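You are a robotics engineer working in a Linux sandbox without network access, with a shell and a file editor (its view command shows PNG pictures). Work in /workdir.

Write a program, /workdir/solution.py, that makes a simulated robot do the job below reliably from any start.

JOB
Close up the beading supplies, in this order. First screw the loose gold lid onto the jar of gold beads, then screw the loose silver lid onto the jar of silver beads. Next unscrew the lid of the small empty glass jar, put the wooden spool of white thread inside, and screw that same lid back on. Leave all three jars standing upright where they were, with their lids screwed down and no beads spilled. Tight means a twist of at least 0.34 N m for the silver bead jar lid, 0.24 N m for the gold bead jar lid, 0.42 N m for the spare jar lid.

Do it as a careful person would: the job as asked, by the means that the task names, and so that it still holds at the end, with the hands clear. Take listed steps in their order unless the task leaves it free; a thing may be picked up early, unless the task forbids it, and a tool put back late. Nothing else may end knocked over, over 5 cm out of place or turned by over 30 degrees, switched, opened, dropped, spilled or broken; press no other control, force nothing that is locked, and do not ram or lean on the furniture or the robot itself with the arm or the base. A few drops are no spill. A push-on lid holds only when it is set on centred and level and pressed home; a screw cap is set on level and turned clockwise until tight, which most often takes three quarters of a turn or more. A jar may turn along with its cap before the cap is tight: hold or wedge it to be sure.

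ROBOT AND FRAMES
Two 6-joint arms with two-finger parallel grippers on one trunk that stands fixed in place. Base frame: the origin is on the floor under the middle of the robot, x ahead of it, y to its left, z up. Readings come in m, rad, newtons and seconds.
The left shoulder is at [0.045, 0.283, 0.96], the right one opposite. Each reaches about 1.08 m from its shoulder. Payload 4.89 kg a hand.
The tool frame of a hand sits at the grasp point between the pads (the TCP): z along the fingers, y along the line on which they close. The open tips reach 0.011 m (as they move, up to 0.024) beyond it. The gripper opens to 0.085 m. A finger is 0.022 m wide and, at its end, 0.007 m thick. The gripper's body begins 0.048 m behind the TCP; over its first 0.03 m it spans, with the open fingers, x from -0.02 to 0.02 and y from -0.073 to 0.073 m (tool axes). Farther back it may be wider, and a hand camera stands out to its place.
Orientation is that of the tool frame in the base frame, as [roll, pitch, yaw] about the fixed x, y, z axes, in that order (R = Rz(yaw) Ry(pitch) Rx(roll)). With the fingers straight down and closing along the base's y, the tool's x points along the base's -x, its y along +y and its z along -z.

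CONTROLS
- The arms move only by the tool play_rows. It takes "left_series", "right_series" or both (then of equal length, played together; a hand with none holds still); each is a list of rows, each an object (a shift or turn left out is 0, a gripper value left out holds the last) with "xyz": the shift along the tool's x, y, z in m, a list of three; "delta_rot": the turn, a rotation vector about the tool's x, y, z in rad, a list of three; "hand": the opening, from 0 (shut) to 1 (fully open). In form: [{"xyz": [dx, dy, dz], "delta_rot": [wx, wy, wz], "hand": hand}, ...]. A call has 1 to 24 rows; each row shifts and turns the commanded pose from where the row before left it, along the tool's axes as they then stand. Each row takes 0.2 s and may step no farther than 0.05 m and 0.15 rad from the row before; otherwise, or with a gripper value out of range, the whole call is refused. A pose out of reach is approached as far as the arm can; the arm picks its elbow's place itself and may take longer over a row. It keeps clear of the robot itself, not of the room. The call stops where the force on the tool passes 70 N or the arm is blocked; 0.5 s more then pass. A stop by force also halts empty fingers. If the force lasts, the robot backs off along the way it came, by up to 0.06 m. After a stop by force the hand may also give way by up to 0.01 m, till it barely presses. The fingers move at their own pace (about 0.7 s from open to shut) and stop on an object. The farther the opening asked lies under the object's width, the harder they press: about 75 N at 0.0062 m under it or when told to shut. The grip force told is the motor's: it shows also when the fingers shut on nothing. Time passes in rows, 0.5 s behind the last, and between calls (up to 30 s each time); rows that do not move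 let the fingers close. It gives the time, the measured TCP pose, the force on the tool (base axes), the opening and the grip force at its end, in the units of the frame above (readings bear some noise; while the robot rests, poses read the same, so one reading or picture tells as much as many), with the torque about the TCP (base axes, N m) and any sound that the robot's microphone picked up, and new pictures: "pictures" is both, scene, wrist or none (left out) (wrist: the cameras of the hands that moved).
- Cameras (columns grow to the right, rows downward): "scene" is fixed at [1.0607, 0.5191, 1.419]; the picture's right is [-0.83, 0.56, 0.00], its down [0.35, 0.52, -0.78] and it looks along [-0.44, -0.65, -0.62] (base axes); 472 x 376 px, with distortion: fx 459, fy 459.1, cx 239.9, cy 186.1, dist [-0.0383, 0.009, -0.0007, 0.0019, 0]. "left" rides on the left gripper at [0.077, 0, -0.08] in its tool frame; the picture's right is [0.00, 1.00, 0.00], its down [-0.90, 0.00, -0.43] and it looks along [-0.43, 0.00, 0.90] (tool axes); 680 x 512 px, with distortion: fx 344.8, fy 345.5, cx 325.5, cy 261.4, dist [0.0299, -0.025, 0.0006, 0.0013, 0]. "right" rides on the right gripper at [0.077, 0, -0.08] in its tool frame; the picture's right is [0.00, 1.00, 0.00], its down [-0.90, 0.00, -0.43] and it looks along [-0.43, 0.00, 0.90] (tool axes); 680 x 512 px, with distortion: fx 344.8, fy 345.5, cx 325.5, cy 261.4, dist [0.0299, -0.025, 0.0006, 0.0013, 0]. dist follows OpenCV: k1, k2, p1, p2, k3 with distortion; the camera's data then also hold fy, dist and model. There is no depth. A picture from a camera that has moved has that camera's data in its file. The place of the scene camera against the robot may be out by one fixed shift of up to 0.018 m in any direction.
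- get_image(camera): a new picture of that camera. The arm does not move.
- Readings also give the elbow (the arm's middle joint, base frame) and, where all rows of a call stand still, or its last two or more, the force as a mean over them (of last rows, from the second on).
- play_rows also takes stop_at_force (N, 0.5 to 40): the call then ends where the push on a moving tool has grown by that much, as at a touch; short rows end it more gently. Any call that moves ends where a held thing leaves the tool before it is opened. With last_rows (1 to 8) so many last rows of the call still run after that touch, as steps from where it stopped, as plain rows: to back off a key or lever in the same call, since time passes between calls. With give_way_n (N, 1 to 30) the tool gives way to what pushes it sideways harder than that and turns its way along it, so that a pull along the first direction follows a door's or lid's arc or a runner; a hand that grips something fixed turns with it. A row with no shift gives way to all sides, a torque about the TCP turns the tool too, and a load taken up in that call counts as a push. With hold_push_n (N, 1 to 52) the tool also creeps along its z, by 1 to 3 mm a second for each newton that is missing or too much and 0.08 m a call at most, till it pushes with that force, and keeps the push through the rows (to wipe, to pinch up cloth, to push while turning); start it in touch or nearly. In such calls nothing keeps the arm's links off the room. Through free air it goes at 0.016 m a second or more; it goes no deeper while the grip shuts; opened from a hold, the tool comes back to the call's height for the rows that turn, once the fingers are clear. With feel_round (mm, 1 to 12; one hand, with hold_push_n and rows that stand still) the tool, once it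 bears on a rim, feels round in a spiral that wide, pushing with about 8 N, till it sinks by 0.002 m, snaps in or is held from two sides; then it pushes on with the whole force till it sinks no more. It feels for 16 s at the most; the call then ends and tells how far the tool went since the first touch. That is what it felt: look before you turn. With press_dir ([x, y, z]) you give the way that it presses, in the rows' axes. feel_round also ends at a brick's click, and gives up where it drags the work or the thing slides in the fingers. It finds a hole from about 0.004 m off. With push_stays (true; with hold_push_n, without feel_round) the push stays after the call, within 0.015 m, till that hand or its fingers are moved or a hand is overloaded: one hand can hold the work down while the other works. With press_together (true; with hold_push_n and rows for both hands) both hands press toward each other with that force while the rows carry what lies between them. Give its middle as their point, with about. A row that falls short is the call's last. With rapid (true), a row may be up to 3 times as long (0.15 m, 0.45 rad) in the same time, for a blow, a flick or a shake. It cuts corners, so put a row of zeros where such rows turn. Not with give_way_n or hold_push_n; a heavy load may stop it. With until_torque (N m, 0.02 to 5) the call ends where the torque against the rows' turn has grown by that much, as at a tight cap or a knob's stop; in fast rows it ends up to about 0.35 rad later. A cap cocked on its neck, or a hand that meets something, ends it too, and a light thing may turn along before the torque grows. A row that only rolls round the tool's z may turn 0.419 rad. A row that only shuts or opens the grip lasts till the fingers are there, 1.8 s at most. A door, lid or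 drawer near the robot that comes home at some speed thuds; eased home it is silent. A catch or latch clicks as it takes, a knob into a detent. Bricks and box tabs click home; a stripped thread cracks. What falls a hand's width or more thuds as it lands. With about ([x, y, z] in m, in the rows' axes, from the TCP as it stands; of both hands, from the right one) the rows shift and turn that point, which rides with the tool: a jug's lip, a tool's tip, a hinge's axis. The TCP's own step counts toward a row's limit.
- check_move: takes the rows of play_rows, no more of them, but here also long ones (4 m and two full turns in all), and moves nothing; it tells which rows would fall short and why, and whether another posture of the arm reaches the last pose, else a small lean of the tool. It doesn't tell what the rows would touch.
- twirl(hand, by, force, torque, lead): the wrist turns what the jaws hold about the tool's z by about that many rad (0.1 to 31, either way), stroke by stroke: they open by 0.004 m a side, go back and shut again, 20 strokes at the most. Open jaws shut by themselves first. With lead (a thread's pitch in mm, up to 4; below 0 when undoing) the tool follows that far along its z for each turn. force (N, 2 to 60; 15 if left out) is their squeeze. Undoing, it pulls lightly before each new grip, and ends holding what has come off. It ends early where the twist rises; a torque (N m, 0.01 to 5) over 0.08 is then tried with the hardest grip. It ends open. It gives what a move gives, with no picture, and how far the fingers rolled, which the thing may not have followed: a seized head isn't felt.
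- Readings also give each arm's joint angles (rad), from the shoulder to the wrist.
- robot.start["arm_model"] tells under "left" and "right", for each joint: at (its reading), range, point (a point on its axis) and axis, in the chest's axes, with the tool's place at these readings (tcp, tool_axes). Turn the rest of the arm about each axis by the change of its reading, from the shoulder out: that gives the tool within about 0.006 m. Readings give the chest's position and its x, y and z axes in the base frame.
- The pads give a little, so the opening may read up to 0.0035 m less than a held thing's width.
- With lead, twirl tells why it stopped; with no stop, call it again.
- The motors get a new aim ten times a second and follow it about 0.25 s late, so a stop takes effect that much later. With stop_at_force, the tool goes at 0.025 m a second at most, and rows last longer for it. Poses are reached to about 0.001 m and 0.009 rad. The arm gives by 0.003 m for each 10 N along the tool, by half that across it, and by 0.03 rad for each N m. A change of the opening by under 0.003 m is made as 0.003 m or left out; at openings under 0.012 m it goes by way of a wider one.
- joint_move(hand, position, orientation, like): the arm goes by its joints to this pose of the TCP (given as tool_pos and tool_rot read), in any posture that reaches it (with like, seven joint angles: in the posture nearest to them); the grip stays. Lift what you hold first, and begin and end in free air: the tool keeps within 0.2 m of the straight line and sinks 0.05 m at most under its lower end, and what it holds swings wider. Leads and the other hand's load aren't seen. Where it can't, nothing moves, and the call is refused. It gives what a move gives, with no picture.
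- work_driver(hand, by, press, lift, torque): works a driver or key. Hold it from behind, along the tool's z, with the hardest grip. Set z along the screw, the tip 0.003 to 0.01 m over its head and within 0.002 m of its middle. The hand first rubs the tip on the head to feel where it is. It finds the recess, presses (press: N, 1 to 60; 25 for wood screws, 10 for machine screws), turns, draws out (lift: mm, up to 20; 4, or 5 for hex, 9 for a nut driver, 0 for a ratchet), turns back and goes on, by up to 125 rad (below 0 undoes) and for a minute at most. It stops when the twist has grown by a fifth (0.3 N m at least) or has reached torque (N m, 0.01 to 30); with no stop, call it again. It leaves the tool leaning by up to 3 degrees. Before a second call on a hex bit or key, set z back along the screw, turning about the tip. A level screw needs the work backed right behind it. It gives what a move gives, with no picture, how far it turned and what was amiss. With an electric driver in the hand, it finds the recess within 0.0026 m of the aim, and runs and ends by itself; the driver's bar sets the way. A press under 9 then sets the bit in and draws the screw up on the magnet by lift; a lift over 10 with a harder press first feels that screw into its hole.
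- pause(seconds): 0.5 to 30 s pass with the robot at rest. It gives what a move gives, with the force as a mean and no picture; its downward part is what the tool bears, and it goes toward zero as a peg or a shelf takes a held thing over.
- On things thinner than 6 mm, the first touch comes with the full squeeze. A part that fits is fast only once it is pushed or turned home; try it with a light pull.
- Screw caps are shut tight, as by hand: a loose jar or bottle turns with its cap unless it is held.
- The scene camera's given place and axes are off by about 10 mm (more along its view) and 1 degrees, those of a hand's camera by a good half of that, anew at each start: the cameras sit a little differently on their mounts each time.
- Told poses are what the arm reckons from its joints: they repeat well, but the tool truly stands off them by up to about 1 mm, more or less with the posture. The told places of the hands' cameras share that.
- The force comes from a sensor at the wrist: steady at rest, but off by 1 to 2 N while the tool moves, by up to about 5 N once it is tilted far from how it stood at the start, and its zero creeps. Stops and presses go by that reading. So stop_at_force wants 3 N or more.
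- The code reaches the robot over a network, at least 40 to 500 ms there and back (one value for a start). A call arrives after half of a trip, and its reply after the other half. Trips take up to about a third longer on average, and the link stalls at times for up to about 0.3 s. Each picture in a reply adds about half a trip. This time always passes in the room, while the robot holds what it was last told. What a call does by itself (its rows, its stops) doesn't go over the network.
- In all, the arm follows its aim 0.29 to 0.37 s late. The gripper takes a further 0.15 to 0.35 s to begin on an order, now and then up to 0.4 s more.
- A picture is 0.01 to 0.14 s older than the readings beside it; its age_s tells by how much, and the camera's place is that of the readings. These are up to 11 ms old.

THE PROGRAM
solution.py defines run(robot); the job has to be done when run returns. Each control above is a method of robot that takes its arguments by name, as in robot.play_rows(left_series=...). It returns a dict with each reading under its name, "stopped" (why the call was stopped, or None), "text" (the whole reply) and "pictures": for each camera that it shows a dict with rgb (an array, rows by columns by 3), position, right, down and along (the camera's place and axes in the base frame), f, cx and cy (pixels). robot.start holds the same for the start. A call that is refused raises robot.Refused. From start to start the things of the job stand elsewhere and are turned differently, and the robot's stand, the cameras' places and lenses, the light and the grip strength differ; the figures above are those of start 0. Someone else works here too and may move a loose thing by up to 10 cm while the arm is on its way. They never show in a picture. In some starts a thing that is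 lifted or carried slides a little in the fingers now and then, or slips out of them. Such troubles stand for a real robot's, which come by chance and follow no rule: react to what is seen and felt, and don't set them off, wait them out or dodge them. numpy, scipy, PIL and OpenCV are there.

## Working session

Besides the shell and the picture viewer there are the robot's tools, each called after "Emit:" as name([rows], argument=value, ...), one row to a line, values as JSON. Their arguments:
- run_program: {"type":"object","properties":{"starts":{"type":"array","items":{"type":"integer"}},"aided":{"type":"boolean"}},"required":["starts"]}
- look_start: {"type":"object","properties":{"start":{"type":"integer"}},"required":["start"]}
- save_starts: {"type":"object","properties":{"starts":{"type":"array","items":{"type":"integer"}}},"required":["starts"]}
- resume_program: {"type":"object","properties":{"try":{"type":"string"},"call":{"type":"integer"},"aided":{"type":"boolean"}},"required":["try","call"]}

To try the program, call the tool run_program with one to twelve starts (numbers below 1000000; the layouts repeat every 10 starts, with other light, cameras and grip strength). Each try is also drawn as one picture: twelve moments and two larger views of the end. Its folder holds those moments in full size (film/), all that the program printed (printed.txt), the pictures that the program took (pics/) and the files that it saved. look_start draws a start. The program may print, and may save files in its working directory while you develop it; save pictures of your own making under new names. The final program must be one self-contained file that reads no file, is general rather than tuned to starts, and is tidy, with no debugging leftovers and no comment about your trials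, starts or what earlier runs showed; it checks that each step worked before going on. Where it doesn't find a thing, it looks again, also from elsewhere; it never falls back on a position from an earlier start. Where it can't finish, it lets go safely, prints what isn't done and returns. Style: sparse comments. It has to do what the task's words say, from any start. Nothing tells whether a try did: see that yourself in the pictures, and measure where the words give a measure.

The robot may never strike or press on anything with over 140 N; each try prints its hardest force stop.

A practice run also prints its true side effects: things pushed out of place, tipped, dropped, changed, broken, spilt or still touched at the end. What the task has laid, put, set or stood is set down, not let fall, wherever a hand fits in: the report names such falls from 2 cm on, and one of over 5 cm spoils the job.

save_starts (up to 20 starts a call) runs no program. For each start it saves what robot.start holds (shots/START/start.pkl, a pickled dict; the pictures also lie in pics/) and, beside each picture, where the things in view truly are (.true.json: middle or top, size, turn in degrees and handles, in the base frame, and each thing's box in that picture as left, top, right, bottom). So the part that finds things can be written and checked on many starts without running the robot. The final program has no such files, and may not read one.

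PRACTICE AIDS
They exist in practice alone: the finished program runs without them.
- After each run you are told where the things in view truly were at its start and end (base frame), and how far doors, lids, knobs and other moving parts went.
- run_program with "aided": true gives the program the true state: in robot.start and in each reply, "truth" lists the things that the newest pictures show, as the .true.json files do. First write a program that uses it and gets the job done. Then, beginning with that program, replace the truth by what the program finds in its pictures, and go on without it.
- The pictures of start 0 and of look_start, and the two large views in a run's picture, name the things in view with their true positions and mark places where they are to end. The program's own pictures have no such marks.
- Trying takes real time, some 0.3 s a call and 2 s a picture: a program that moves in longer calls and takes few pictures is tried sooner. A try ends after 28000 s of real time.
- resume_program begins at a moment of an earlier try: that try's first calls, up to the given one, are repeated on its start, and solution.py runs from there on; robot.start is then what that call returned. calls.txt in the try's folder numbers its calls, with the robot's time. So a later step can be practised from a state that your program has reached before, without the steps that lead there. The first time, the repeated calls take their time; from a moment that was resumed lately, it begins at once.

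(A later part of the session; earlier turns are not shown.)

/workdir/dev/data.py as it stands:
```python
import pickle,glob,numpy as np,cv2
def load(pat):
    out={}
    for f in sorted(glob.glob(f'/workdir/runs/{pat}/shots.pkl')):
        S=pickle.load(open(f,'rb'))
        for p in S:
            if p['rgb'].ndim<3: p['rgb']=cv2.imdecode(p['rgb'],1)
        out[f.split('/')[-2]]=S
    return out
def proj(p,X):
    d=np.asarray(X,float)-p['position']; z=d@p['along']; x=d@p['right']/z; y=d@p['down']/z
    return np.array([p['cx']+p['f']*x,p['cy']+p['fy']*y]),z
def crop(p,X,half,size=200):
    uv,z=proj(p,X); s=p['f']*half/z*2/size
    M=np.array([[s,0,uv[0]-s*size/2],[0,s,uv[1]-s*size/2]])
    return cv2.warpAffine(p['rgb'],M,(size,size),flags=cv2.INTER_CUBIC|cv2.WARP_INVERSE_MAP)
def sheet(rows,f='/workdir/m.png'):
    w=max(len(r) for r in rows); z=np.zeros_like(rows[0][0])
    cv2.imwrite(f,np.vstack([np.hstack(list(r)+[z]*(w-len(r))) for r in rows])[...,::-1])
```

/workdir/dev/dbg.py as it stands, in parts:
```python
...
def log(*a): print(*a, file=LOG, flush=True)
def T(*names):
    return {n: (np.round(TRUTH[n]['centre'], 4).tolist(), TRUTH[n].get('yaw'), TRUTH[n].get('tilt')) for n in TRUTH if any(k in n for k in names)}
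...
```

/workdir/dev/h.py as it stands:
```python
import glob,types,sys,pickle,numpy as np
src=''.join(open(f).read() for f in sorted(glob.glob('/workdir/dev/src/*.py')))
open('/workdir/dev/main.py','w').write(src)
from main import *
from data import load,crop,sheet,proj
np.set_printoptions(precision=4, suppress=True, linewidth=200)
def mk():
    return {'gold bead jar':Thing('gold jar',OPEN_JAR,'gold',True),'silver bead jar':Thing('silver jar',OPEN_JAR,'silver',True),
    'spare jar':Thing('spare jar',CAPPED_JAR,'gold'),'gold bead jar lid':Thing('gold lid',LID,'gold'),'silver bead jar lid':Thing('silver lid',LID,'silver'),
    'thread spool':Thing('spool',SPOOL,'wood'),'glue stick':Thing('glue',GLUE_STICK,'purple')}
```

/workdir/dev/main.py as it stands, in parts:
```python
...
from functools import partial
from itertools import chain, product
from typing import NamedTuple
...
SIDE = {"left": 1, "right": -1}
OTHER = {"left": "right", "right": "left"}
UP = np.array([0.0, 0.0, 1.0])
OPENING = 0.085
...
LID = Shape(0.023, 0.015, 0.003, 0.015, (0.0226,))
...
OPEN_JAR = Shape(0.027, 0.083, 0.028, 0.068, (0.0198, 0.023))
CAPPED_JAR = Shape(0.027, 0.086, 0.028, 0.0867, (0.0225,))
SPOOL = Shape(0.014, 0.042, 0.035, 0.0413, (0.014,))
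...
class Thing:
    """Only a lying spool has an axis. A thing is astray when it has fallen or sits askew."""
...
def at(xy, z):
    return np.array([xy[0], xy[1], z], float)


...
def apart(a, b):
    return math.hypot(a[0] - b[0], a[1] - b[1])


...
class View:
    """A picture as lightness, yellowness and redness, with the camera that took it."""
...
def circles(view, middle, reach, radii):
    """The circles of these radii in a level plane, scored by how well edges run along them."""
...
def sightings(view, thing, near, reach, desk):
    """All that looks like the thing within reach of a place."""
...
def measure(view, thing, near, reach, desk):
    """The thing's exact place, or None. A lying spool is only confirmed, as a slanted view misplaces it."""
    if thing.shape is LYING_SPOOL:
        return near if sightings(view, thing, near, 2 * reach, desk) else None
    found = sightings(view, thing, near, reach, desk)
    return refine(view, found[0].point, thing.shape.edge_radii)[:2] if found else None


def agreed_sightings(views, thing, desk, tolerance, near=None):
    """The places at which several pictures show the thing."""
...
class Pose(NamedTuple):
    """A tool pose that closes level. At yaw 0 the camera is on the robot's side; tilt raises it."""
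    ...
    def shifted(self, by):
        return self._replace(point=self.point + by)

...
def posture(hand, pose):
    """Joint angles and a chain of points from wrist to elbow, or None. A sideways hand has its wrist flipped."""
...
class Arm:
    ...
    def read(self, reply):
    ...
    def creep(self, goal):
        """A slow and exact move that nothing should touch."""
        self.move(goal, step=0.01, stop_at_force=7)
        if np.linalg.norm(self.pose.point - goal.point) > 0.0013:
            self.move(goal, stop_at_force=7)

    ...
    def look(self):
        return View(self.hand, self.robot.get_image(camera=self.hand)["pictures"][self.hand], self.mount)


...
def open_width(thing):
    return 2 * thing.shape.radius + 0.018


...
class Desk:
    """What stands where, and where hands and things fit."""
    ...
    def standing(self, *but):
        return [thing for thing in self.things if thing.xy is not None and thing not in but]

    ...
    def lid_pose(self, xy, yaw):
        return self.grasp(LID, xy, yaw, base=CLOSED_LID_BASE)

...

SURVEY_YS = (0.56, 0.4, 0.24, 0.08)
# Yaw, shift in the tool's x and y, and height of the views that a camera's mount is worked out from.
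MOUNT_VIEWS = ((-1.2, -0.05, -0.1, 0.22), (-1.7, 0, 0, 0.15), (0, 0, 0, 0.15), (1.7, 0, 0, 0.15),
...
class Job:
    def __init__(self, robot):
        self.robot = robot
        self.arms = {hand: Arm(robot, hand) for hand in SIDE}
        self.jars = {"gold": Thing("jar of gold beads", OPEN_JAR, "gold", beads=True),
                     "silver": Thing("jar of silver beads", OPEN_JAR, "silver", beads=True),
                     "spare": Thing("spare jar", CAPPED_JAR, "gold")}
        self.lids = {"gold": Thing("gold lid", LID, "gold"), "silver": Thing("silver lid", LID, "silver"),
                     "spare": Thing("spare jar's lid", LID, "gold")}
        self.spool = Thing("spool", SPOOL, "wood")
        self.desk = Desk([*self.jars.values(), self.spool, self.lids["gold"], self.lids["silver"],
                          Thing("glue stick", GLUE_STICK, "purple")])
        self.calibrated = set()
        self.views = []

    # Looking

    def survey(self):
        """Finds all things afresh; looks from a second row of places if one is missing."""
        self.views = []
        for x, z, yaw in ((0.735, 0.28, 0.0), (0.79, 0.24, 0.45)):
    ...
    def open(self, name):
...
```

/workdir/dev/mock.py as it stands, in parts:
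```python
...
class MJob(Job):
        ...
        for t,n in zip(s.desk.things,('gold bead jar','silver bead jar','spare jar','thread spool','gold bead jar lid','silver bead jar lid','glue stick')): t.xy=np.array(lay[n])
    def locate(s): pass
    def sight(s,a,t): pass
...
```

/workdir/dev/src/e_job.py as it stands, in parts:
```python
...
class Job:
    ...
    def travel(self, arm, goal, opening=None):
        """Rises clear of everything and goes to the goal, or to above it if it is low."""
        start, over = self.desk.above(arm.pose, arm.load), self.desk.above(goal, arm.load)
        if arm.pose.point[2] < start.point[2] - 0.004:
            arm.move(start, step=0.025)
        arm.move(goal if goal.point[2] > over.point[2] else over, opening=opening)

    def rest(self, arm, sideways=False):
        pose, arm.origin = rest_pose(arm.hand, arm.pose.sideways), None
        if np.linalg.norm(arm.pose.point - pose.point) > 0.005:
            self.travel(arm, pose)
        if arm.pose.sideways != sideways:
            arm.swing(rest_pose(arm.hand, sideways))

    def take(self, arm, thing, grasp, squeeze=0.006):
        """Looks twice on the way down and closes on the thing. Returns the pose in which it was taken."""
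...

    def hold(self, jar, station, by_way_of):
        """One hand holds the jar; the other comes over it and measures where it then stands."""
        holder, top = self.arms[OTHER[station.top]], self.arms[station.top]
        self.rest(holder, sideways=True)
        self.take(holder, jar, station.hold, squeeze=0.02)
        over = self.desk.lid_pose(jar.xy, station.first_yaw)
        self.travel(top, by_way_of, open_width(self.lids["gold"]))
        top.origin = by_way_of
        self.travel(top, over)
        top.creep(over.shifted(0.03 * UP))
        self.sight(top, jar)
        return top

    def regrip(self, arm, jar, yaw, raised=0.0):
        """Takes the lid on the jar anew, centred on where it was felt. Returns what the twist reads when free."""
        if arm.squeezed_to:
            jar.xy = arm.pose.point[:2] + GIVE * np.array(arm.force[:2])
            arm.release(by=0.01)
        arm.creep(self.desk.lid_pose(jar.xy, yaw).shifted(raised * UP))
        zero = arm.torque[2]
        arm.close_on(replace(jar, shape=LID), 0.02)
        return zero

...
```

```bash
cd /workdir/dev; cat > t14.py <<'E'
from h import *
import re,sys
NM={'jar of gold beads':'gold bead jar','jar of silver beads':'silver bead jar','spare jar':'spare jar'}
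rows=[];E={}
for d in sorted(glob.glob('../runs/01[124]*')):
    L=open(d+'/log.txt').read()
    for m in re.finditer(r">sight \['(\w+)', '([\w ]+)'\]\n.*image (\d+) \w+\n   \[\s*(\S+)\s+([-\d.]+)\s*\] (.*)",L):
        if m.group(2) not in NM: continue
        tr=[v for n,v in eval(m.group(6)) if n==NM[m.group(2)]]
        if not tr: continue
        e=(np.array([float(m.group(4)),float(m.group(5))])-tr[0][0][:2])*1e3
        E.setdefault(m.group(2),[]).append(np.hypot(*e))
        if np.hypot(*e)>2.6:
            print(d[-11:],m.group(2),m.group(3),e)
            p=load(d.split('/')[-1])[d.split('/')[-1]][int(m.group(3))]; rows.append(crop(p,[*tr[0][0][:2],0.818],0.045,300))
for k,v in E.items(): print(k,len(v),np.percentile(v,[50,90,99,100]).round(1))
rows=rows[:16]; sheet([rows[i:i+4] for i in range(0,len(rows),4)])
E
python3 t14.py
```

```text
011_start51 jar of silver beads 31 [-1.4 -3.7]
011_start52 spare jar 34 [-2.8 -0.8]
011_start52 spare jar 35 [-2.8 -0.8]
011_start55 jar of silver beads 28 [-1.1  2.4]
012_start63 jar of silver beads 41 [-2.4  1.1]
012_start67 spare jar 46 [-2.4 -1.7]
012_start67 spare jar 47 [-2.3 -1.7]
jar of gold beads 100 [1.2 2.  2.5 2.6]
jar of silver beads 104 [1.  2.1 2.6 4. ]
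spare jar 128 [1.3 2.3 2.9 2.9]
```

View /workdir/m.png

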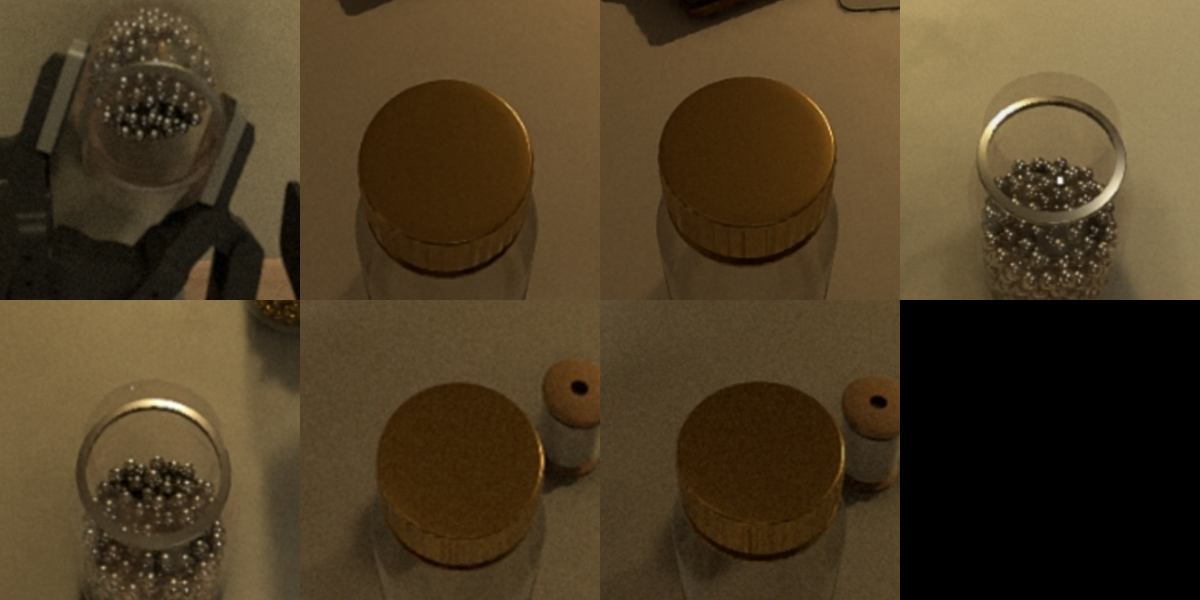

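```bash
cd /workdir/dev; cat > t15.py <<'E'
from h import *
import re,sys
from multiprocessing import Pool
def one(d):
    name=d.split('/')[-1]; S=load(name)[name]; L=open(d+'/log.txt').read(); out=[]
    ms=re.findall(r">calibrate \['(\w+)'\].*?\n   \[([-\d. e]+)\]\n",L,re.S); M={h:np.array(m.split(),float) for h,m in ms}
    for m in re.finditer(r">sight \['(\w+)', (?:'|\")([\w ']+?)(?:'|\")\]\n.*image (\d+) \w+\n   \[\s*(\S+)\s+([-\d.]+)\s*\] (.*)",L):
        p=S[int(m.group(3))]; v=View(p['cam'],p,M[p['cam']]); n=m.group(2); xy=np.array([float(m.group(4)),float(m.group(5))])
        col='silver' if 'silver' in n else 'wood' if n=='spool' else 'gold'
        shapes=[LID] if 'lid' in n else [SPOOL] if n=='spool' else [OPEN_JAR,CAPPED_JAR]
        best=max([(f.score,sh.edge_height) for sh in shapes for f in sightings(v,Thing(n,sh,col,'beads' in n,astray=sh is SPOOL),xy,0.005,Desk([]))],default=(0,0))
        out.append((n+(' capped' if best[1]>0.08 else '')+(' side' if p['along'][2]>-0.8 else ''),float(best[0]),name,int(m.group(3))))
    return out
with Pool(2) as P: R=sum(P.map(one,sorted(glob.glob('../runs/01[124]*'))),[])
for k in sorted({r[0] for r in R}):
    v=sorted(r[1:] for r in R if r[0]==k and r[1]>0); print(k,len(v),np.median([x[0] for x in v]).round(2),[(round(a,2),b[-2:],c) for a,b,c in v[:5]])
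E
python3 t15.py
```

```text
gold lid 64 0.95 [(0.89, '56', 26), (0.9, '67', 26), (0.91, '65', 38), (0.91, '59', 24), (0.91, '57', 26)]
gold lid side 5 0.49 [(0.47, '68', 66), (0.49, '68', 56), (0.49, '68', 76), (0.5, '68', 36), (0.51, '68', 46)]
jar of gold beads 34 0.86 [(0.8, '59', 22), (0.82, '70', 36), (0.83, '56', 20), (0.83, '54', 24), (0.83, '70', 22)]
jar of gold beads capped 6 0.94 [(0.93, '66', 28), (0.93, '56', 28), (0.94, '56', 27), (0.95, '66', 27), (0.97, '58', 49)]
jar of gold beads capped side 4 0.86 [(0.83, '51', 28), (0.85, '51', 27), (0.88, '61', 28), (0.88, '61', 27)]
jar of gold beads side 56 0.86 [(0.8, '51', 22), (0.8, '51', 20), (0.81, '56', 22), (0.82, '56', 23), (0.82, '61', 20)]
jar of silver beads 40 0.53 [(0.42, '64', 43), (0.43, '61', 67), (0.44, '70', 43), (0.44, '51', 31), (0.44, '54', 29)]
jar of silver beads capped 16 0.76 [(0.69, '66', 50), (0.7, '65', 48), (0.71, '52', 32), (0.72, '56', 36), (0.74, '55', 32)]
jar of silver beads side 48 0.65 [(0.53, '52', 28), (0.53, '52', 27), (0.54, '62', 42), (0.55, '54', 27), (0.56, '62', 41)]
silver lid 55 0.84 [(0.72, '51', 32), (0.73, '65', 41), (0.75, '61', 32), (0.75, '66', 49), (0.75, '54', 30)]
spare jar 28 0.73 [(0.59, '56', 43), (0.61, '58', 61), (0.62, '53', 50), (0.62, '55', 39), (0.63, '60', 39)]
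spare jar capped 26 0.87 [(0.79, '62', 22), (0.8, '62', 50), (0.81, '52', 36), (0.85, '56', 40), (0.85, '70', 22)]
spare jar capped side 52 0.86 [(0.78, '64', 47), (0.79, '64', 21), (0.79, '66', 53), (0.8, '66', 21), (0.82, '55', 34)]
spare jar side 22 0.91 [(0.85, '58', 64), (0.89, '56', 45), (0.89, '57', 40), (0.89, '59', 51), (0.89, '56', 46)]
spare jar's lid 22 0.92 [(0.87, '52', 47), (0.88, '56', 49), (0.89, '57', 43), (0.89, '60', 45), (0.89, '51', 55)]
spool 79 0.94 [(0.92, '64', 23), (0.92, '64', 49), (0.92, '62', 24), (0.92, '52', 38), (0.92, '54', 36)]
spool side 0 nan []
numpy/_core/fromnumeric.py:3860: RuntimeWarning: Mean of empty slice.
  return _methods._mean(a, axis=axis, dtype=dtype,
numpy/_core/_methods.py:144: RuntimeWarning: invalid value encountered in scalar divide
  ret = ret.dtype.type(ret / rcount)
```

```bash
cd /workdir/dev; cat > t16.py <<'E'
from h import *
import re,sys
D=[]
for d in sorted(glob.glob('../runs/01[12]*')):
    name=d.split('/')[-1]; S=load(name)[name]; L=open(d+'/log.txt').read()
    ms=re.findall(r">calibrate \['(\w+)'\].*?\n   \[([-\d. e]+)\]\n",L,re.S); M={h:np.array(m.split(),float) for h,m in ms}
    for m in re.finditer(r">sight \['(\w+)', '(jar of silver beads)'\]\n.*image (\d+) \w+\n   \[\s*(\S+)\s+([-\d.]+)\s*\] (.*)",L):
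        p=S[int(m.group(3))]; t=p['truth']; xy=np.array([float(m.group(4)),float(m.group(5))])
        if p['along'][2]>-0.8 or ('silver bead jar lid' in t and t['silver bead jar lid']['centre'][2]>0.8): continue
        D.append((name[-2:],int(m.group(3)),{k:v for k,v in p.items() if k!='truth'},M[p['cam']],xy,np.array(t['silver bead jar']['centre'][:2])))
pickle.dump(D,open('silver2.pkl','wb')); rows=[]
for n,i,p,m,xy,tr in D:
    v=View(p['cam'],p,m); f=circles(v,at(xy,0.818),0.005,OPEN_JAR.edge_radii); im=crop(p,[*tr,0.818],0.04,170)
    cv2.putText(im,f"{n} {f[0].score:.2f} {apart(xy,tr)*1e3:.1f}",(2,12),0,0.45,(255,255,255)); rows.append(im)
sheet([rows[i:i+8] for i in range(0,len(rows),8)])
E
python3 t16.py
```

```text
(no output)
```

View /workdir/m.png

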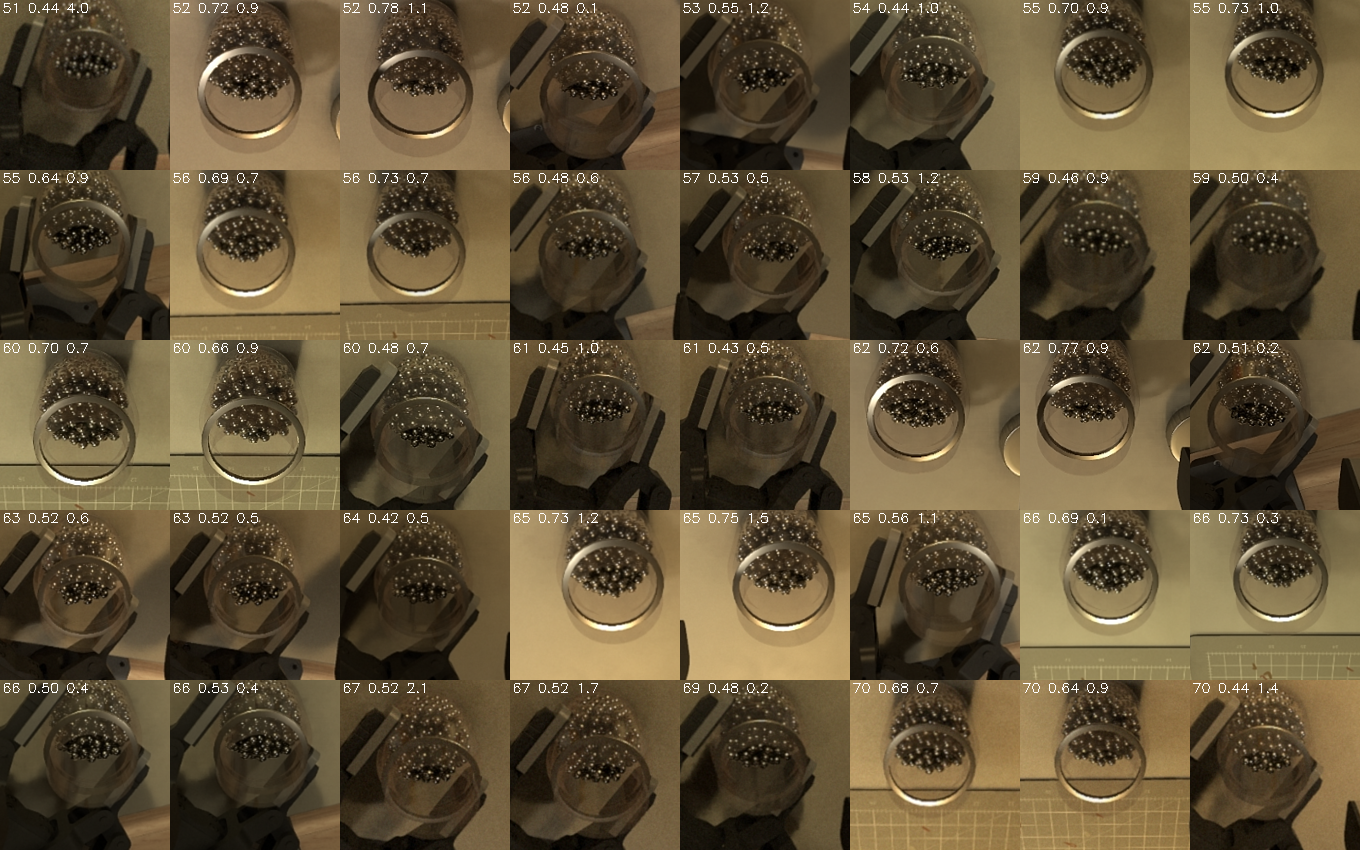

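```bash
cd /workdir/dev; python3 - <<'E'
def sub(p,*pairs):
    s=open(p).read()
    for a,b in pairs:
        assert s.count(a)==1,(p,a,s.count(a)); s=s.replace(a,b)
    open(p,'w').write(s)
s=open('src/e_job.py').read()
old=s[s.index("    def hold(self"):s.index("    def regrip(self")]
sub('src/e_job.py',(old,'''    def hold(self, jar, station, by_way_of):
        """One hand holds the jar; the other comes over it and measures from three sides where it then stands."""
        holder, top = self.arms[OTHER[station.top]], self.arms[station.top]
        self.rest(holder, sideways=True)
        self.take(holder, jar, station.hold, squeeze=0.02)
        self.travel(top, by_way_of, open_width(self.lids["gold"]))
        top.origin = by_way_of
        self.travel(top, self.desk.lid_pose(jar.xy, station.first_yaw))
        places = [jar.xy]
        for yaw in np.linspace(station.first_yaw, station.last_yaw, 3):
            top.creep(self.desk.lid_pose(jar.xy, yaw).shifted(0.03 * UP))
            places.append(measure(top.look(), jar, jar.xy, 0.007, self.desk))
        jar.xy = np.median([xy for xy in places if xy is not None], 0)
        return top

'''))
E
cat > t17.py <<'E'
from h import *
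import re,sys
from multiprocessing import Pool
def one(d):
    name=d.split('/')[-1]; S=load(name)[name]; out=[]
    V=S[:8]; tr={}
    for p in V: tr.update(p['truth'])
    views=[View(p['cam'],p,np.zeros(6)) for p in V]; T=mk(); order=['gold bead jar','silver bead jar','spare jar','thread spool','gold bead jar lid','silver bead jar lid','glue stick']
    desk=Desk([T[n] for n in order])
    for n in order:
        t=T[n]; A=[a for a in agreed_sightings(views,t,desk,0.025) if all(apart(a.point,o.xy)>0.03 for o in desk.standing(t))]
        c=tr[n]['centre'] if n in tr else A[0].point
        g=[a.score for a in A if apart(a.point,c)<0.025]; b=[a.score for a in A if apart(a.point,c)>=0.025]
        if A: t.xy=A[0].point[:2]
        out.append(f"{max(g,default=0):.2f}/{max(b,default=0):.2f}")
    return name[-2:]+' '+'  '.join(out)
with Pool(2) as P: print('   goldjar    silverjar  spare      spool      goldlid    silverlid  glue\n'+'\n'.join(P.map(one,sorted(glob.glob('../runs/'+sys.argv[1]+'*')))))
E
python3 t17.py '01[12]'
```

```text
   goldjar    silverjar  spare      spool      goldlid    silverlid  glue
51 0.49/0.00  0.22/0.00  0.76/0.00  0.74/0.00  0.83/0.13  0.46/0.11  0.49/0.00
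52 0.62/0.00  0.18/0.00  0.76/0.00  0.64/0.00  0.84/0.13  0.59/0.00  0.38/0.00
53 0.52/0.00  0.19/0.00  0.79/0.00  0.76/0.00  0.85/0.13  0.58/0.00  0.54/0.11
54 0.45/0.00  0.39/0.00  0.74/0.00  0.60/0.00  0.86/0.17  0.61/0.11  0.44/0.00
55 0.56/0.00  0.24/0.00  0.71/0.00  0.73/0.00  0.85/0.12  0.54/0.00  0.50/0.12
56 0.53/0.00  0.26/0.00  0.72/0.00  0.76/0.00  0.84/0.12  0.59/0.15  0.44/0.13
57 0.56/0.00  0.18/0.00  0.70/0.00  0.73/0.00  0.89/0.11  0.59/0.14  0.57/0.00
58 0.56/0.00  0.21/0.00  0.78/0.00  0.81/0.00  0.85/0.13  0.63/0.11  0.48/0.12
59 0.56/0.00  0.27/0.00  0.65/0.00  0.77/0.00  0.84/0.00  0.53/0.13  0.65/0.00
60 0.61/0.00  0.36/0.00  0.75/0.00  0.77/0.00  0.81/0.12  0.60/0.00  0.53/0.12
61 0.60/0.00  0.25/0.00  0.76/0.00  0.74/0.00  0.83/0.12  0.56/0.00  0.47/0.00
62 0.67/0.00  0.19/0.00  0.78/0.00  0.65/0.00  0.85/0.12  0.59/0.00  0.47/0.00
63 0.54/0.00  0.17/0.00  0.73/0.00  0.71/0.00  0.83/0.12  0.55/0.00  0.52/0.00
64 0.53/0.00  0.37/0.00  0.78/0.00  0.28/0.00  0.85/0.12  0.55/0.13  0.47/0.00
65 0.57/0.00  0.29/0.00  0.75/0.00  0.75/0.00  0.87/0.12  0.61/0.14  0.46/0.00
66 0.34/0.00  0.16/0.00  0.79/0.00  0.75/0.00  0.88/0.13  0.56/0.16  0.51/0.00
67 0.55/0.00  0.18/0.00  0.63/0.00  0.69/0.00  0.83/0.00  0.53/0.00  0.58/0.00
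68 0.61/0.00  0.28/0.00  0.80/0.00  0.81/0.00  0.87/0.13  0.65/0.15  0.52/0.00
69 0.64/0.00  0.26/0.00  0.76/0.00  0.79/0.00  0.88/0.12  0.46/0.00  0.69/0.00
70 0.52/0.00  0.27/0.00  0.77/0.00  0.75/0.00  0.82/0.13  0.49/0.00  0.48/0.00
```

```bash
cd /workdir/dev; python3 - <<'E'
def sub(p,*pairs):
    s=open(p).read()
    for a,b in pairs:
        assert s.count(a)==1,(p,a,s.count(a)); s=s.replace(a,b)
    open(p,'w').write(s)
sub('src/a_things.py',("import chain, product","import chain, cycle, product"))
sub('src/e_job.py',("        self.views = []\n\n    # Looking","        self.views = []\n        self.sidesteps = cycle((0.0, 0.04, -0.04))\n\n    # Looking"),
("""        self.views = []
        for x, z, yaw in ((0.735, 0.28, 0.0), (0.79, 0.24, 0.45)):
            for hand, arm in self.arms.items():
                for y in SURVEY_YS:
                    self.travel(arm, Pose(np.array([x, y * SIDE[hand], self.desk.height + z]), -yaw * SIDE[hand]),
                                OPENING)
""","""        self.views, sidestep = [], next(self.sidesteps)
        for x, z, yaw in SURVEY_ROWS:
            for hand, arm in self.arms.items():
                for y in SURVEY_YS:
                    place = np.array([x, (y + sidestep) * SIDE[hand], self.desk.height + z])
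                    self.travel(arm, Pose(place, -yaw * SIDE[hand]), OPENING)
"""),
("SURVEY_YS = (0.56, 0.4, 0.24, 0.08)\n","# The rows of places that the table is surveyed from: x, height and yaw.\nSURVEY_ROWS = ((0.735, 0.28, 0.0), (0.79, 0.24, 0.45))\nSURVEY_YS = (0.56, 0.4, 0.24, 0.08)\n"))
E
sed -i 's/    def locate(s): pass/    def locate(s): main.measure=lambda *a: None/' mock.py
./mk.sh; awk 'length>120{print FILENAME": "FNR": "$0}' src/*.py; python3 -m pyflakes main.py; python3 - <<'E'
from h import *
for h in SIDE:
    for x,z,yaw in SURVEY_ROWS:
        print([bool(posture(h,Pose(np.array([x,(y+s)*SIDE[h],0.75+z]),-yaw*SIDE[h]))) for y in (0.56,0.08) for s in (0.04,-0.04)])
import re
src=open('main.py').read()
for n in set(re.findall(r'def (\w+)|^([A-Z_]+) =',src,re.M)):
    n=n[0] or n[1]
    if len(re.findall(r'\b'+n+r'\b',src))<2: print('unused',n)
E
python3 mock.py 0 10
```

```text
1227 main.py
[True, True, True, True]
[True, True, True, True]
[True, True, True, True]
[True, True, True, True]
0 ok 4s silver_beads:11/6 silver_beads:11/6 []
1 ok 4s gold_beads:3/6/t-0.35 gold_beads:3/6/t-0.35 []
2 ok 8s silver_beads:15/25 silver_beads:15/6 spool:5/6 []
3 ok 3s gold_lid:11/6 []
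4 ok 14s gold_lid:15/6 []
5 ok 7s silver_beads:5/6 silver_lid:5/6 silver_beads:5/6 []
6 ok 7s gold_beads:13/6 gold_beads:13/6 silver_beads:12/6 silver_beads:12/6 []
7 ok 8s gold_lid:9/6 []
8 ok 4s gold_beads:14/6/t0.35 gold_beads:14/6/t0.35 []
9 ok 2s  []
python3.13: No module named pyflakes
```

Emit:
run_program(starts=[71,72,73,74,75,76,77,78,79,80], aided=true)

```text
start 71: the program ran to its end; ended at 736 s after 323 calls; force stops 0; side effects: none; picture: runs/015_start71/film.png
truly, at the start (base frame, m): gold bead jar middle [0.858, 0.019, 0.791], turned 137.0 degrees; silver bead jar middle [0.776, -0.171, 0.791], turned -156.0 degrees; spare jar middle [0.8, 0.203, 0.791], turned -90.0 degrees; thread spool middle [0.723, -0.021, 0.771], turned 102.0 degrees; spare jar lid middle [0.8, 0.203, 0.829], turned -90.0 degrees; glue stick middle [0.77, 0.323, 0.798], turned -90.0 degrees; silver bead jar lid middle [0.75, -0.297, 0.757], turned -90.0 degrees; gold bead jar lid middle [0.75, -0.097, 0.757], turned -90.0 degrees
truly, at the end (base frame, m): gold bead jar middle [0.858, 0.018, 0.791], turned 138.0 degrees; silver bead jar middle [0.777, -0.171, 0.791], turned -157.0 degrees; spare jar middle [0.801, 0.204, 0.791], turned -92.0 degrees; thread spool middle [0.8, 0.203, 0.775], turned 94.0 degrees; glue stick middle [0.77, 0.323, 0.798], turned -90.0 degrees; colored pencil middle [0.785, 0.734, 0.753], turned -117.0 degrees
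truly, parts that move: red album page turns from 0 (shut) to 180 (open) degrees: 180.5 at the start, 180.5 to 180.5 on the way, 180.5 at the end; album cover turns from 0 (shut) to 180 (open) degrees: 180.5 at the start, 180.5 to 180.5 on the way, 180.5 at the end; embosser pressure plate turns from 0 (shut) to 105 (open) degrees: -0 at the start, -0 to -0 on the way, -0 at the end; embosser bed slides from 0 (shut) to 188 (open) mm: 0 at the start, 0 to 0 on the way, 0 at the end; embosser crank turns from 0 (shut) to 1800 (open) degrees: 0 at the start, 0 to 0 on the way, 0 at the end; striped album page turns from 0 (shut) to 180 (open) degrees: -0 at the start, -0 to -0 on the way, -0 at the end; olive album page turns from 0 (shut) to 180 (open) degrees: -0 at the start, -0 to -0 on the way, -0 at the end; brown album page turns from 0 (shut) to 180 (open) degrees: -0 at the start, -0 to -0 on the way, -0 at the end
All three jars are closed.

start 72: the program ran to its end; ended at 778 s after 361 calls; force stops 0; side effects: none; picture: runs/015_start72/film.png
truly, at the start (base frame, m): gold bead jar middle [0.701, -0.047, 0.791], turned 55.0 degrees; silver bead jar middle [0.702, -0.493, 0.791], turned 173.0 degrees; spare jar middle [0.8, 0.083, 0.791], turned -90.0 degrees; thread spool middle [0.856, -0.048, 0.771], turned -75.0 degrees; spare jar lid middle [0.8, 0.083, 0.829], turned -90.0 degrees; glue stick middle [0.77, 0.203, 0.798], turned -90.0 degrees; gold bead jar lid middle [0.75, -0.217, 0.757], turned -90.0 degrees; silver bead jar lid middle [0.75, -0.417, 0.757], turned -90.0 degrees
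truly, at the end (base frame, m): gold bead jar middle [0.701, -0.047, 0.791], turned 55.0 degrees; silver bead jar middle [0.703, -0.493, 0.791], turned 169.0 degrees; spare jar middle [0.801, 0.081, 0.791], turned -90.0 degrees; thread spool middle [0.8, 0.082, 0.775], turned -82.0 degrees; silver bead jar lid middle [0.703, -0.493, 0.829], turned 17.0 degrees; colored pencil middle [0.785, 0.684, 0.753], turned -117.0 degrees; colored pencil middle [0.798, 0.75, 0.753], turned -103.0 degrees
truly, parts that move: red album page turns from 0 (shut) to 180 (open) degrees: 180.5 at the start, 180.5 to 180.5 on the way, 180.5 at the end; album cover turns from 0 (shut) to 180 (open) degrees: 180.5 at the start, 180.5 to 180.5 on the way, 180.5 at the end; striped album page turns from 0 (shut) to 180 (open) degrees: -0 at the start, -0 to -0 on the way, -0 at the end; olive album page turns from 0 (shut) to 180 (open) degrees: -0 at the start, -0 to -0 on the way, -0 at the end; brown album page turns from 0 (shut) to 180 (open) degrees: -0 at the start, -0 to -0 on the way, -0 at the end; embosser crank turns from 0 (shut) to 1800 (open) degrees: 0 at the start, 0 to 0 on the way, 0 at the end; top drawer pedestal drawer slides from 0 (shut) to 455 (open) mm: 0 at the start, 0 to 0 on the way, 0 at the end; embosser bed slides from 0 (shut) to 188 (open) mm: 0 at the start, 0 to 0 on the way, 0 at the end
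All three jars are closed.

start 73: the program ran to its end; ended at 762 s after 361 calls; force stops 0; side effects: none; picture: runs/015_start73/film.png
truly, at the start (base frame, m): gold bead jar middle [0.828, -0.037, 0.791], turned 16.0 degrees; silver bead jar middle [0.749, 0.09, 0.791], turned 50.0 degrees; spare jar middle [0.8, 0.289, 0.791], turned -90.0 degrees; thread spool middle [0.854, 0.38, 0.771], turned 39.0 degrees; silver bead jar lid middle [0.75, -0.211, 0.757], turned -90.0 degrees; spare jar lid middle [0.8, 0.289, 0.829], turned -90.0 degrees; gold bead jar lid middle [0.75, -0.011, 0.757], turned -90.0 degrees; glue stick middle [0.77, 0.409, 0.798], turned -90.0 degrees
truly, at the end (base frame, m): gold bead jar middle [0.828, -0.038, 0.791], turned 14.0 degrees; silver bead jar middle [0.749, 0.089, 0.791], turned 49.0 degrees; spare jar middle [0.799, 0.29, 0.791], turned -93.0 degrees; thread spool middle [0.798, 0.29, 0.775], turned 44.0 degrees; glue stick middle [0.77, 0.409, 0.798], turned -90.0 degrees; spare jar lid middle [0.799, 0.29, 0.829], turned -82.0 degrees; colored pencil middle [0.785, 0.734, 0.753], turned -117.0 degrees
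truly, parts that move: red album page turns from 0 (shut) to 180 (open) degrees: 180.5 at the start, 180.5 to 180.5 on the way, 180.5 at the end; album cover turns from 0 (shut) to 180 (open) degrees: 180.5 at the start, 180.5 to 180.5 on the way, 180.5 at the end; embosser pressure plate turns from 0 (shut) to 105 (open) degrees: -0 at the start, -0 to -0 on the way, -0 at the end; embosser bed slides from 0 (shut) to 188 (open) mm: 0 at the start, 0 to 0 on the way, 0 at the end; embosser crank turns from 0 (shut) to 1800 (open) degrees: 0 at the start, 0 to 0 on the way, 0 at the end; striped album page turns from 0 (shut) to 180 (open) degrees: -0 at the start, -0 to -0 on the way, -0 at the end; olive album page turns from 0 (shut) to 180 (open) degrees: -0 at the start, -0 to -0 on the way, -0 at the end; brown album page turns from 0 (shut) to 180 (open) degrees: -0 at the start, -0 to -0 on the way, -0 at the end
Looking again: the gold lid is not where it was.
All three jars are closed.

start 74: the program ran to its end; ended at 706 s after 305 calls; force stops 0; side effects: none; picture: runs/015_start74/film.png
truly, at the start (base frame, m): gold bead jar middle [0.859, 0.104, 0.791], turned -5.0 degrees; silver bead jar middle [0.845, -0.114, 0.791], turned 12.0 degrees; spare jar middle [0.8, 0.208, 0.791], turned -90.0 degrees; thread spool middle [0.897, 0.265, 0.771], turned -28.0 degrees; silver bead jar lid middle [0.75, -0.292, 0.757], turned -90.0 degrees; gold bead jar lid middle [0.75, -0.092, 0.757], turned -90.0 degrees; spare jar lid middle [0.8, 0.208, 0.829], turned -90.0 degrees; glue stick middle [0.77, 0.328, 0.798], turned -90.0 degrees
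truly, at the end (base frame, m): gold bead jar middle [0.858, 0.105, 0.791], turned -5.0 degrees; silver bead jar middle [0.845, -0.116, 0.791], turned 10.0 degrees; spare jar middle [0.799, 0.211, 0.791], turned -90.0 degrees; thread spool middle [0.8, 0.21, 0.775], turned -25.0 degrees; glue stick middle [0.77, 0.328, 0.798], turned -90.0 degrees; spare jar lid middle [0.799, 0.211, 0.829], turned -77.0 degrees
truly, parts that move: red album page turns from 0 (shut) to 180 (open) degrees: 180.5 at the start, 180.5 to 180.5 on the way, 180.5 at the end; album cover turns from 0 (shut) to 180 (open) degrees: 180.5 at the start, 180.5 to 180.5 on the way, 180.5 at the end; embosser pressure plate turns from 0 (shut) to 105 (open) degrees: -0 at the start, -0 to -0 on the way, -0 at the end; embosser bed slides from 0 (shut) to 188 (open) mm: 0 at the start, 0 to 0 on the way, 0 at the end; embosser crank turns from 0 (shut) to 1800 (open) degrees: 0 at the start, 0 to 0 on the way, 0 at the end; embosser roller turns from 0 (shut) to 360 (open) degrees: 0 at the start, 0 to 0 on the way, 0 at the end; striped album page turns from 0 (shut) to 180 (open) degrees: -0 at the start, -0 to -0 on the way, -0 at the end; olive album page turns from 0 (shut) to 180 (open) degrees: -0 at the start, -0 to -0 on the way, -0 at the end
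All three jars are closed.

start 75: the program ran to its end; ended at 767 s after 340 calls; force stops 0; side effects: none; picture: runs/015_start75/film.png
truly, at the start (base frame, m): gold bead jar middle [0.734, 0.088, 0.791], turned 44.0 degrees; silver bead jar middle [0.793, -0.358, 0.791], turned 147.0 degrees; spare jar middle [0.8, 0.283, 0.791], turned -90.0 degrees; thread spool middle [0.859, 0.361, 0.771], turned 89.0 degrees; spare jar lid middle [0.8, 0.283, 0.829], turned -90.0 degrees; glue stick middle [0.77, 0.403, 0.798], turned -90.0 degrees; silver bead jar lid middle [0.75, -0.217, 0.757], turned -90.0 degrees; gold bead jar lid middle [0.75, -0.017, 0.757], turned -90.0 degrees
truly, at the end (base frame, m): gold bead jar middle [0.734, 0.086, 0.791], turned 44.0 degrees; silver bead jar middle [0.794, -0.358, 0.791], turned 145.0 degrees; spare jar middle [0.801, 0.283, 0.791], turned -91.0 degrees; thread spool middle [0.799, 0.279, 0.775], turned 90.0 degrees; glue stick middle [0.77, 0.403, 0.798], turned -90.0 degrees; silver bead jar lid middle [0.794, -0.358, 0.829], turned 1.0 degrees; spare jar lid middle [0.801, 0.283, 0.829], turned -25.0 degrees
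truly, parts that move: red album page turns from 0 (shut) to 180 (open) degrees: 180.5 at the start, 180.5 to 180.5 on the way, 180.5 at the end; album cover turns from 0 (shut) to 180 (open) degrees: 180.5 at the start, 180.5 to 180.5 on the way, 180.5 at the end; embosser crank turns from 0 (shut) to 1800 (open) degrees: 0 at the start, 0 to 0 on the way, 0 at the end; embosser pressure plate turns from 0 (shut) to 105 (open) degrees: -0 at the start, -0 to -0 on the way, -0 at the end; embosser bed slides from 0 (shut) to 188 (open) mm: 0 at the start, 0 to 0 on the way, 0 at the end; striped album page turns from 0 (shut) to 180 (open) degrees: -0 at the start, -0 to -0 on the way, -0 at the end; olive album page turns from 0 (shut) to 180 (open) degrees: -0 at the start, -0 to -0 on the way, -0 at the end; brown album page turns from 0 (shut) to 180 (open) degrees: -0 at the start, -0 to -0 on the way, -0 at the end
All three jars are closed.

start 76: the program ran to its end; ended at 763 s after 350 calls; force stops 0; side effects: none; picture: runs/015_start76/film.png
truly, at the start (base frame, m): gold bead jar middle [0.891, -0.199, 0.791], turned 161.0 degrees; silver bead jar middle [0.857, -0.4, 0.791], turned -14.0 degrees; spare jar middle [0.8, 0.018, 0.791], turned -90.0 degrees; thread spool middle [0.747, -0.095, 0.771], turned 125.0 degrees; silver bead jar lid middle [0.75, -0.482, 0.757], turned -90.0 degrees; gold bead jar lid middle [0.75, -0.282, 0.757], turned -90.0 degrees
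truly, at the end (base frame, m): gold bead jar middle [0.891, -0.2, 0.791], turned 160.0 degrees; silver bead jar middle [0.857, -0.401, 0.791], turned -14.0 degrees; spare jar middle [0.8, 0.016, 0.791], turned -89.0 degrees; thread spool middle [0.8, 0.016, 0.775], turned 127.0 degrees; silver bead jar lid middle [0.857, -0.401, 0.829], turned 25.0 degrees
truly, parts that move: red album page turns from 0 (shut) to 180 (open) degrees: 180.5 at the start, 180.5 to 180.5 on the way, 180.5 at the end; album cover turns from 0 (shut) to 180 (open) degrees: 180.5 at the start, 180.5 to 180.5 on the way, 180.5 at the end; embosser crank turns from 0 (shut) to 1800 (open) degrees: 0 at the start, 0 to 0 on the way, 0 at the end; striped album page turns from 0 (shut) to 180 (open) degrees: -0 at the start, -0 to -0 on the way, -0 at the end; olive album page turns from 0 (shut) to 180 (open) degrees: -0 at the start, -0 to -0 on the way, -0 at the end; brown album page turns from 0 (shut) to 180 (open) degrees: -0 at the start, -0 to -0 on the way, -0 at the end; embosser pressure plate turns from 0 (shut) to 105 (open) degrees: -0 at the start, -0 to -0 on the way, -0 at the end; embosser bed slides from 0 (shut) to 188 (open) mm: 0 at the start, 0 to 0 on the way, 0 at the end
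All three jars are closed.

start 77: the program ran to its end; ended at 670 s after 313 calls; force stops 0; side effects: none; picture: runs/015_start77/film.png
truly, at the start (base frame, m): gold bead jar middle [0.837, -0.115, 0.791], turned 42.0 degrees; silver bead jar middle [0.714, 0.076, 0.791], turned -165.0 degrees; spare jar middle [0.719, 0.25, 0.791], turned -90.0 degrees; thread spool middle [0.781, 0.22, 0.771], turned -120.0 degrees; spare jar lid middle [0.719, 0.25, 0.829], turned -90.0 degrees; glue stick middle [0.689, 0.37, 0.798], turned -90.0 degrees; silver bead jar lid middle [0.669, -0.25, 0.757], turned -90.0 degrees; gold bead jar lid middle [0.669, -0.05, 0.757], turned -90.0 degrees
truly, at the end (base frame, m): gold bead jar middle [0.839, -0.116, 0.791], turned 41.0 degrees; silver bead jar middle [0.714, 0.074, 0.791], turned -165.0 degrees; spare jar middle [0.722, 0.25, 0.791], turned -94.0 degrees; thread spool middle [0.72, 0.251, 0.775], turned -126.0 degrees; glue stick middle [0.689, 0.37, 0.798], turned -90.0 degrees; spare jar lid middle [0.722, 0.25, 0.829], turned -60.0 degrees; colored pencil middle [0.735, 0.734, 0.753], turned -117.0 degrees; colored pencil middle [0.748, 0.801, 0.753], turned -103.0 degrees
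truly, parts that move: hole punch lever turns from 0 (shut) to 22 (open) degrees: -0 at the start, -0 to -0 on the way, -0 at the end; red album page turns from 0 (shut) to 180 (open) degrees: 180.5 at the start, 180.5 to 180.5 on the way, 180.5 at the end; album cover turns from 0 (shut) to 180 (open) degrees: 180.5 at the start, 180.5 to 180.5 on the way, 180.5 at the end; striped album page turns from 0 (shut) to 180 (open) degrees: -0 at the start, -0 to -0 on the way, -0 at the end; olive album page turns from 0 (shut) to 180 (open) degrees: -0 at the start, -0 to -0 on the way, -0 at the end; brown album page turns from 0 (shut) to 180 (open) degrees: -0 at the start, -0 to -0 on the way, -0 at the end; embosser crank turns from 0 (shut) to 1800 (open) degrees: 0 at the start, 0 to 0 on the way, 0 at the end; embosser pressure plate turns from 0 (shut) to 105 (open) degrees: -0 at the start, -0 to -0 on the way, -0 at the end
All three jars are closed.

start 78: the program ran to its end; ended at 726 s after 320 calls; force stops 0; side effects: none; picture: runs/015_start78/film.png
truly, at the start (base frame, m): gold bead jar middle [0.883, -0.01, 0.791], turned 131.0 degrees; silver bead jar middle [0.774, -0.02, 0.791], turned 162.0 degrees; spare jar middle [0.8, 0.183, 0.791], turned -90.0 degrees; thread spool middle [0.696, 0.274, 0.771], turned -154.0 degrees; spare jar lid middle [0.8, 0.183, 0.829], turned -90.0 degrees; glue stick middle [0.77, 0.303, 0.798], turned -90.0 degrees; gold bead jar lid middle [0.75, -0.117, 0.757], turned -90.0 degrees; silver bead jar lid middle [0.75, -0.317, 0.757], turned -90.0 degrees
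truly, at the end (base frame, m): gold bead jar middle [0.884, -0.009, 0.791], turned 131.0 degrees; silver bead jar middle [0.776, -0.02, 0.791], turned 161.0 degrees; spare jar middle [0.802, 0.185, 0.791], turned -90.0 degrees; thread spool middle [0.802, 0.184, 0.775], turned -153.0 degrees; glue stick middle [0.77, 0.303, 0.798], turned -90.0 degrees; colored pencil middle [0.785, 0.734, 0.753], turned -117.0 degrees
truly, parts that move: red album page turns from 0 (shut) to 180 (open) degrees: 180.5 at the start, 180.5 to 180.5 on the way, 180.5 at the end; album cover turns from 0 (shut) to 180 (open) degrees: 180.5 at the start, 180.5 to 180.5 on the way, 180.5 at the end; embosser pressure plate turns from 0 (shut) to 105 (open) degrees: -0 at the start, -0 to -0 on the way, -0 at the end; embosser bed slides from 0 (shut) to 188 (open) mm: 0 at the start, 0 to 0 on the way, 0 at the end; embosser crank turns from 0 (shut) to 1800 (open) degrees: 0 at the start, 0 to 0 on the way, 0 at the end; striped album page turns from 0 (shut) to 180 (open) degrees: -0 at the start, -0 to -0 on the way, -0 at the end; olive album page turns from 0 (shut) to 180 (open) degrees: -0 at the start, -0 to -0 on the way, -0 at the end; brown album page turns from 0 (shut) to 180 (open) degrees: -0 at the start, -0 to -0 on the way, -0 at the end
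All three jars are closed.

start 79: the program ran to its end; ended at 665 s after 313 calls; force stops 0; side effects: none; picture: runs/015_start79/film.png
truly, at the start (base frame, m): gold bead jar middle [0.672, -0.086, 0.791], turned -32.0 degrees; silver bead jar middle [0.833, -0.122, 0.791], turned -20.0 degrees; spare jar middle [0.75, 0.306, 0.791], turned -90.0 degrees; thread spool middle [0.682, 0.102, 0.771], turned 138.0 degrees; spare jar lid middle [0.75, 0.306, 0.829], turned -90.0 degrees; glue stick middle [0.72, 0.426, 0.798], turned -90.0 degrees; silver bead jar lid middle [0.7, -0.194, 0.757], turned -90.0 degrees; gold bead jar lid middle [0.7, 0.006, 0.757], turned -90.0 degrees; chipboard card middle [0.945, 0.295, 0.75], turned -87.0 degrees
truly, at the end (base frame, m): gold bead jar middle [0.671, -0.084, 0.791], turned -30.0 degrees; silver bead jar middle [0.832, -0.123, 0.791], turned -22.0 degrees; spare jar middle [0.748, 0.309, 0.791], turned -84.0 degrees; thread spool middle [0.752, 0.305, 0.775], turned 135.0 degrees; glue stick middle [0.72, 0.426, 0.798], turned -90.0 degrees; spare jar lid middle [0.748, 0.309, 0.829], turned -36.0 degrees; colored pencil middle [0.735, 0.684, 0.753], turned -117.0 degrees; colored pencil middle [0.748, 0.751, 0.753], turned -103.0 degrees; colored pencil middle [0.756, 0.794, 0.753], turned -97.0 degrees
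truly, parts that move: hole punch lever turns from 0 (shut) to 22 (open) degrees: -0 at the start, -0 to -0 on the way, -0 at the end; red album page turns from 0 (shut) to 180 (open) degrees: 180.5 at the start, 180.5 to 180.5 on the way, 180.5 at the end; album cover turns from 0 (shut) to 180 (open) degrees: 180.5 at the start, 180.5 to 180.5 on the way, 180.5 at the end; striped album page turns from 0 (shut) to 180 (open) degrees: -0 at the start, -0 to -0 on the way, -0 at the end; embosser pressure plate turns from 0 (shut) to 105 (open) degrees: -0 at the start, -0 to -0 on the way, -0 at the end; embosser bed slides from 0 (shut) to 188 (open) mm: 0 at the start, 0 to 0 on the way, 0 at the end; embosser crank turns from 0 (shut) to 1800 (open) degrees: 0 at the start, 0 to 0 on the way, 0 at the end; olive album page turns from 0 (shut) to 180 (open) degrees: -0 at the start, -0 to -0 on the way, -0 at the end
Looking again: the spool is not where it was.
All three jars are closed.

start 80: the program ran to its end; ended at 718 s after 322 calls; force stops 0; side effects: none; picture: runs/015_start80/film.png
truly, at the start (base frame, m): gold bead jar middle [0.706, -0.158, 0.791], turned 86.0 degrees; silver bead jar middle [0.887, -0.289, 0.791], turned -68.0 degrees; spare jar middle [0.8, 0.218, 0.791], turned -90.0 degrees; thread spool middle [0.72, 0.099, 0.771], turned 18.0 degrees; spare jar lid middle [0.8, 0.218, 0.829], turned -90.0 degrees; glue stick middle [0.77, 0.338, 0.798], turned -90.0 degrees; silver bead jar lid middle [0.75, -0.282, 0.757], turned -90.0 degrees; gold bead jar lid middle [0.75, -0.082, 0.757], turned -90.0 degrees
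truly, at the end (base frame, m): gold bead jar middle [0.706, -0.158, 0.791], turned 86.0 degrees; silver bead jar middle [0.887, -0.289, 0.791], turned -67.0 degrees; spare jar middle [0.801, 0.218, 0.791], turned -90.0 degrees; thread spool middle [0.801, 0.219, 0.775], turned 18.0 degrees; glue stick middle [0.77, 0.338, 0.798], turned -90.0 degrees; spare jar lid middle [0.801, 0.218, 0.829], turned -40.0 degrees; gold bead jar lid middle [0.706, -0.158, 0.829], turned 6.0 degrees
truly, parts that move: red album page turns from 0 (shut) to 180 (open) degrees: 180.5 at the start, 180.5 to 180.5 on the way, 180.5 at the end; album cover turns from 0 (shut) to 180 (open) degrees: 180.5 at the start, 180.5 to 180.5 on the way, 180.5 at the end; embosser pressure plate turns from 0 (shut) to 105 (open) degrees: -0 at the start, -0 to -0 on the way, -0 at the end; embosser bed slides from 0 (shut) to 188 (open) mm: 0 at the start, 0 to 0 on the way, 0 at the end; embosser crank turns from 0 (shut) to 1800 (open) degrees: 0 at the start, 0 to 0 on the way, 0 at the end; striped album page turns from 0 (shut) to 180 (open) degrees: -0 at the start, -0 to -0 on the way, -0 at the end; olive album page turns from 0 (shut) to 180 (open) degrees: -0 at the start, -0 to -0 on the way, -0 at the end; brown album page turns from 0 (shut) to 180 (open) degrees: -0 at the start, -0 to -0 on the way, -0 at the end
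All three jars are closed.
```

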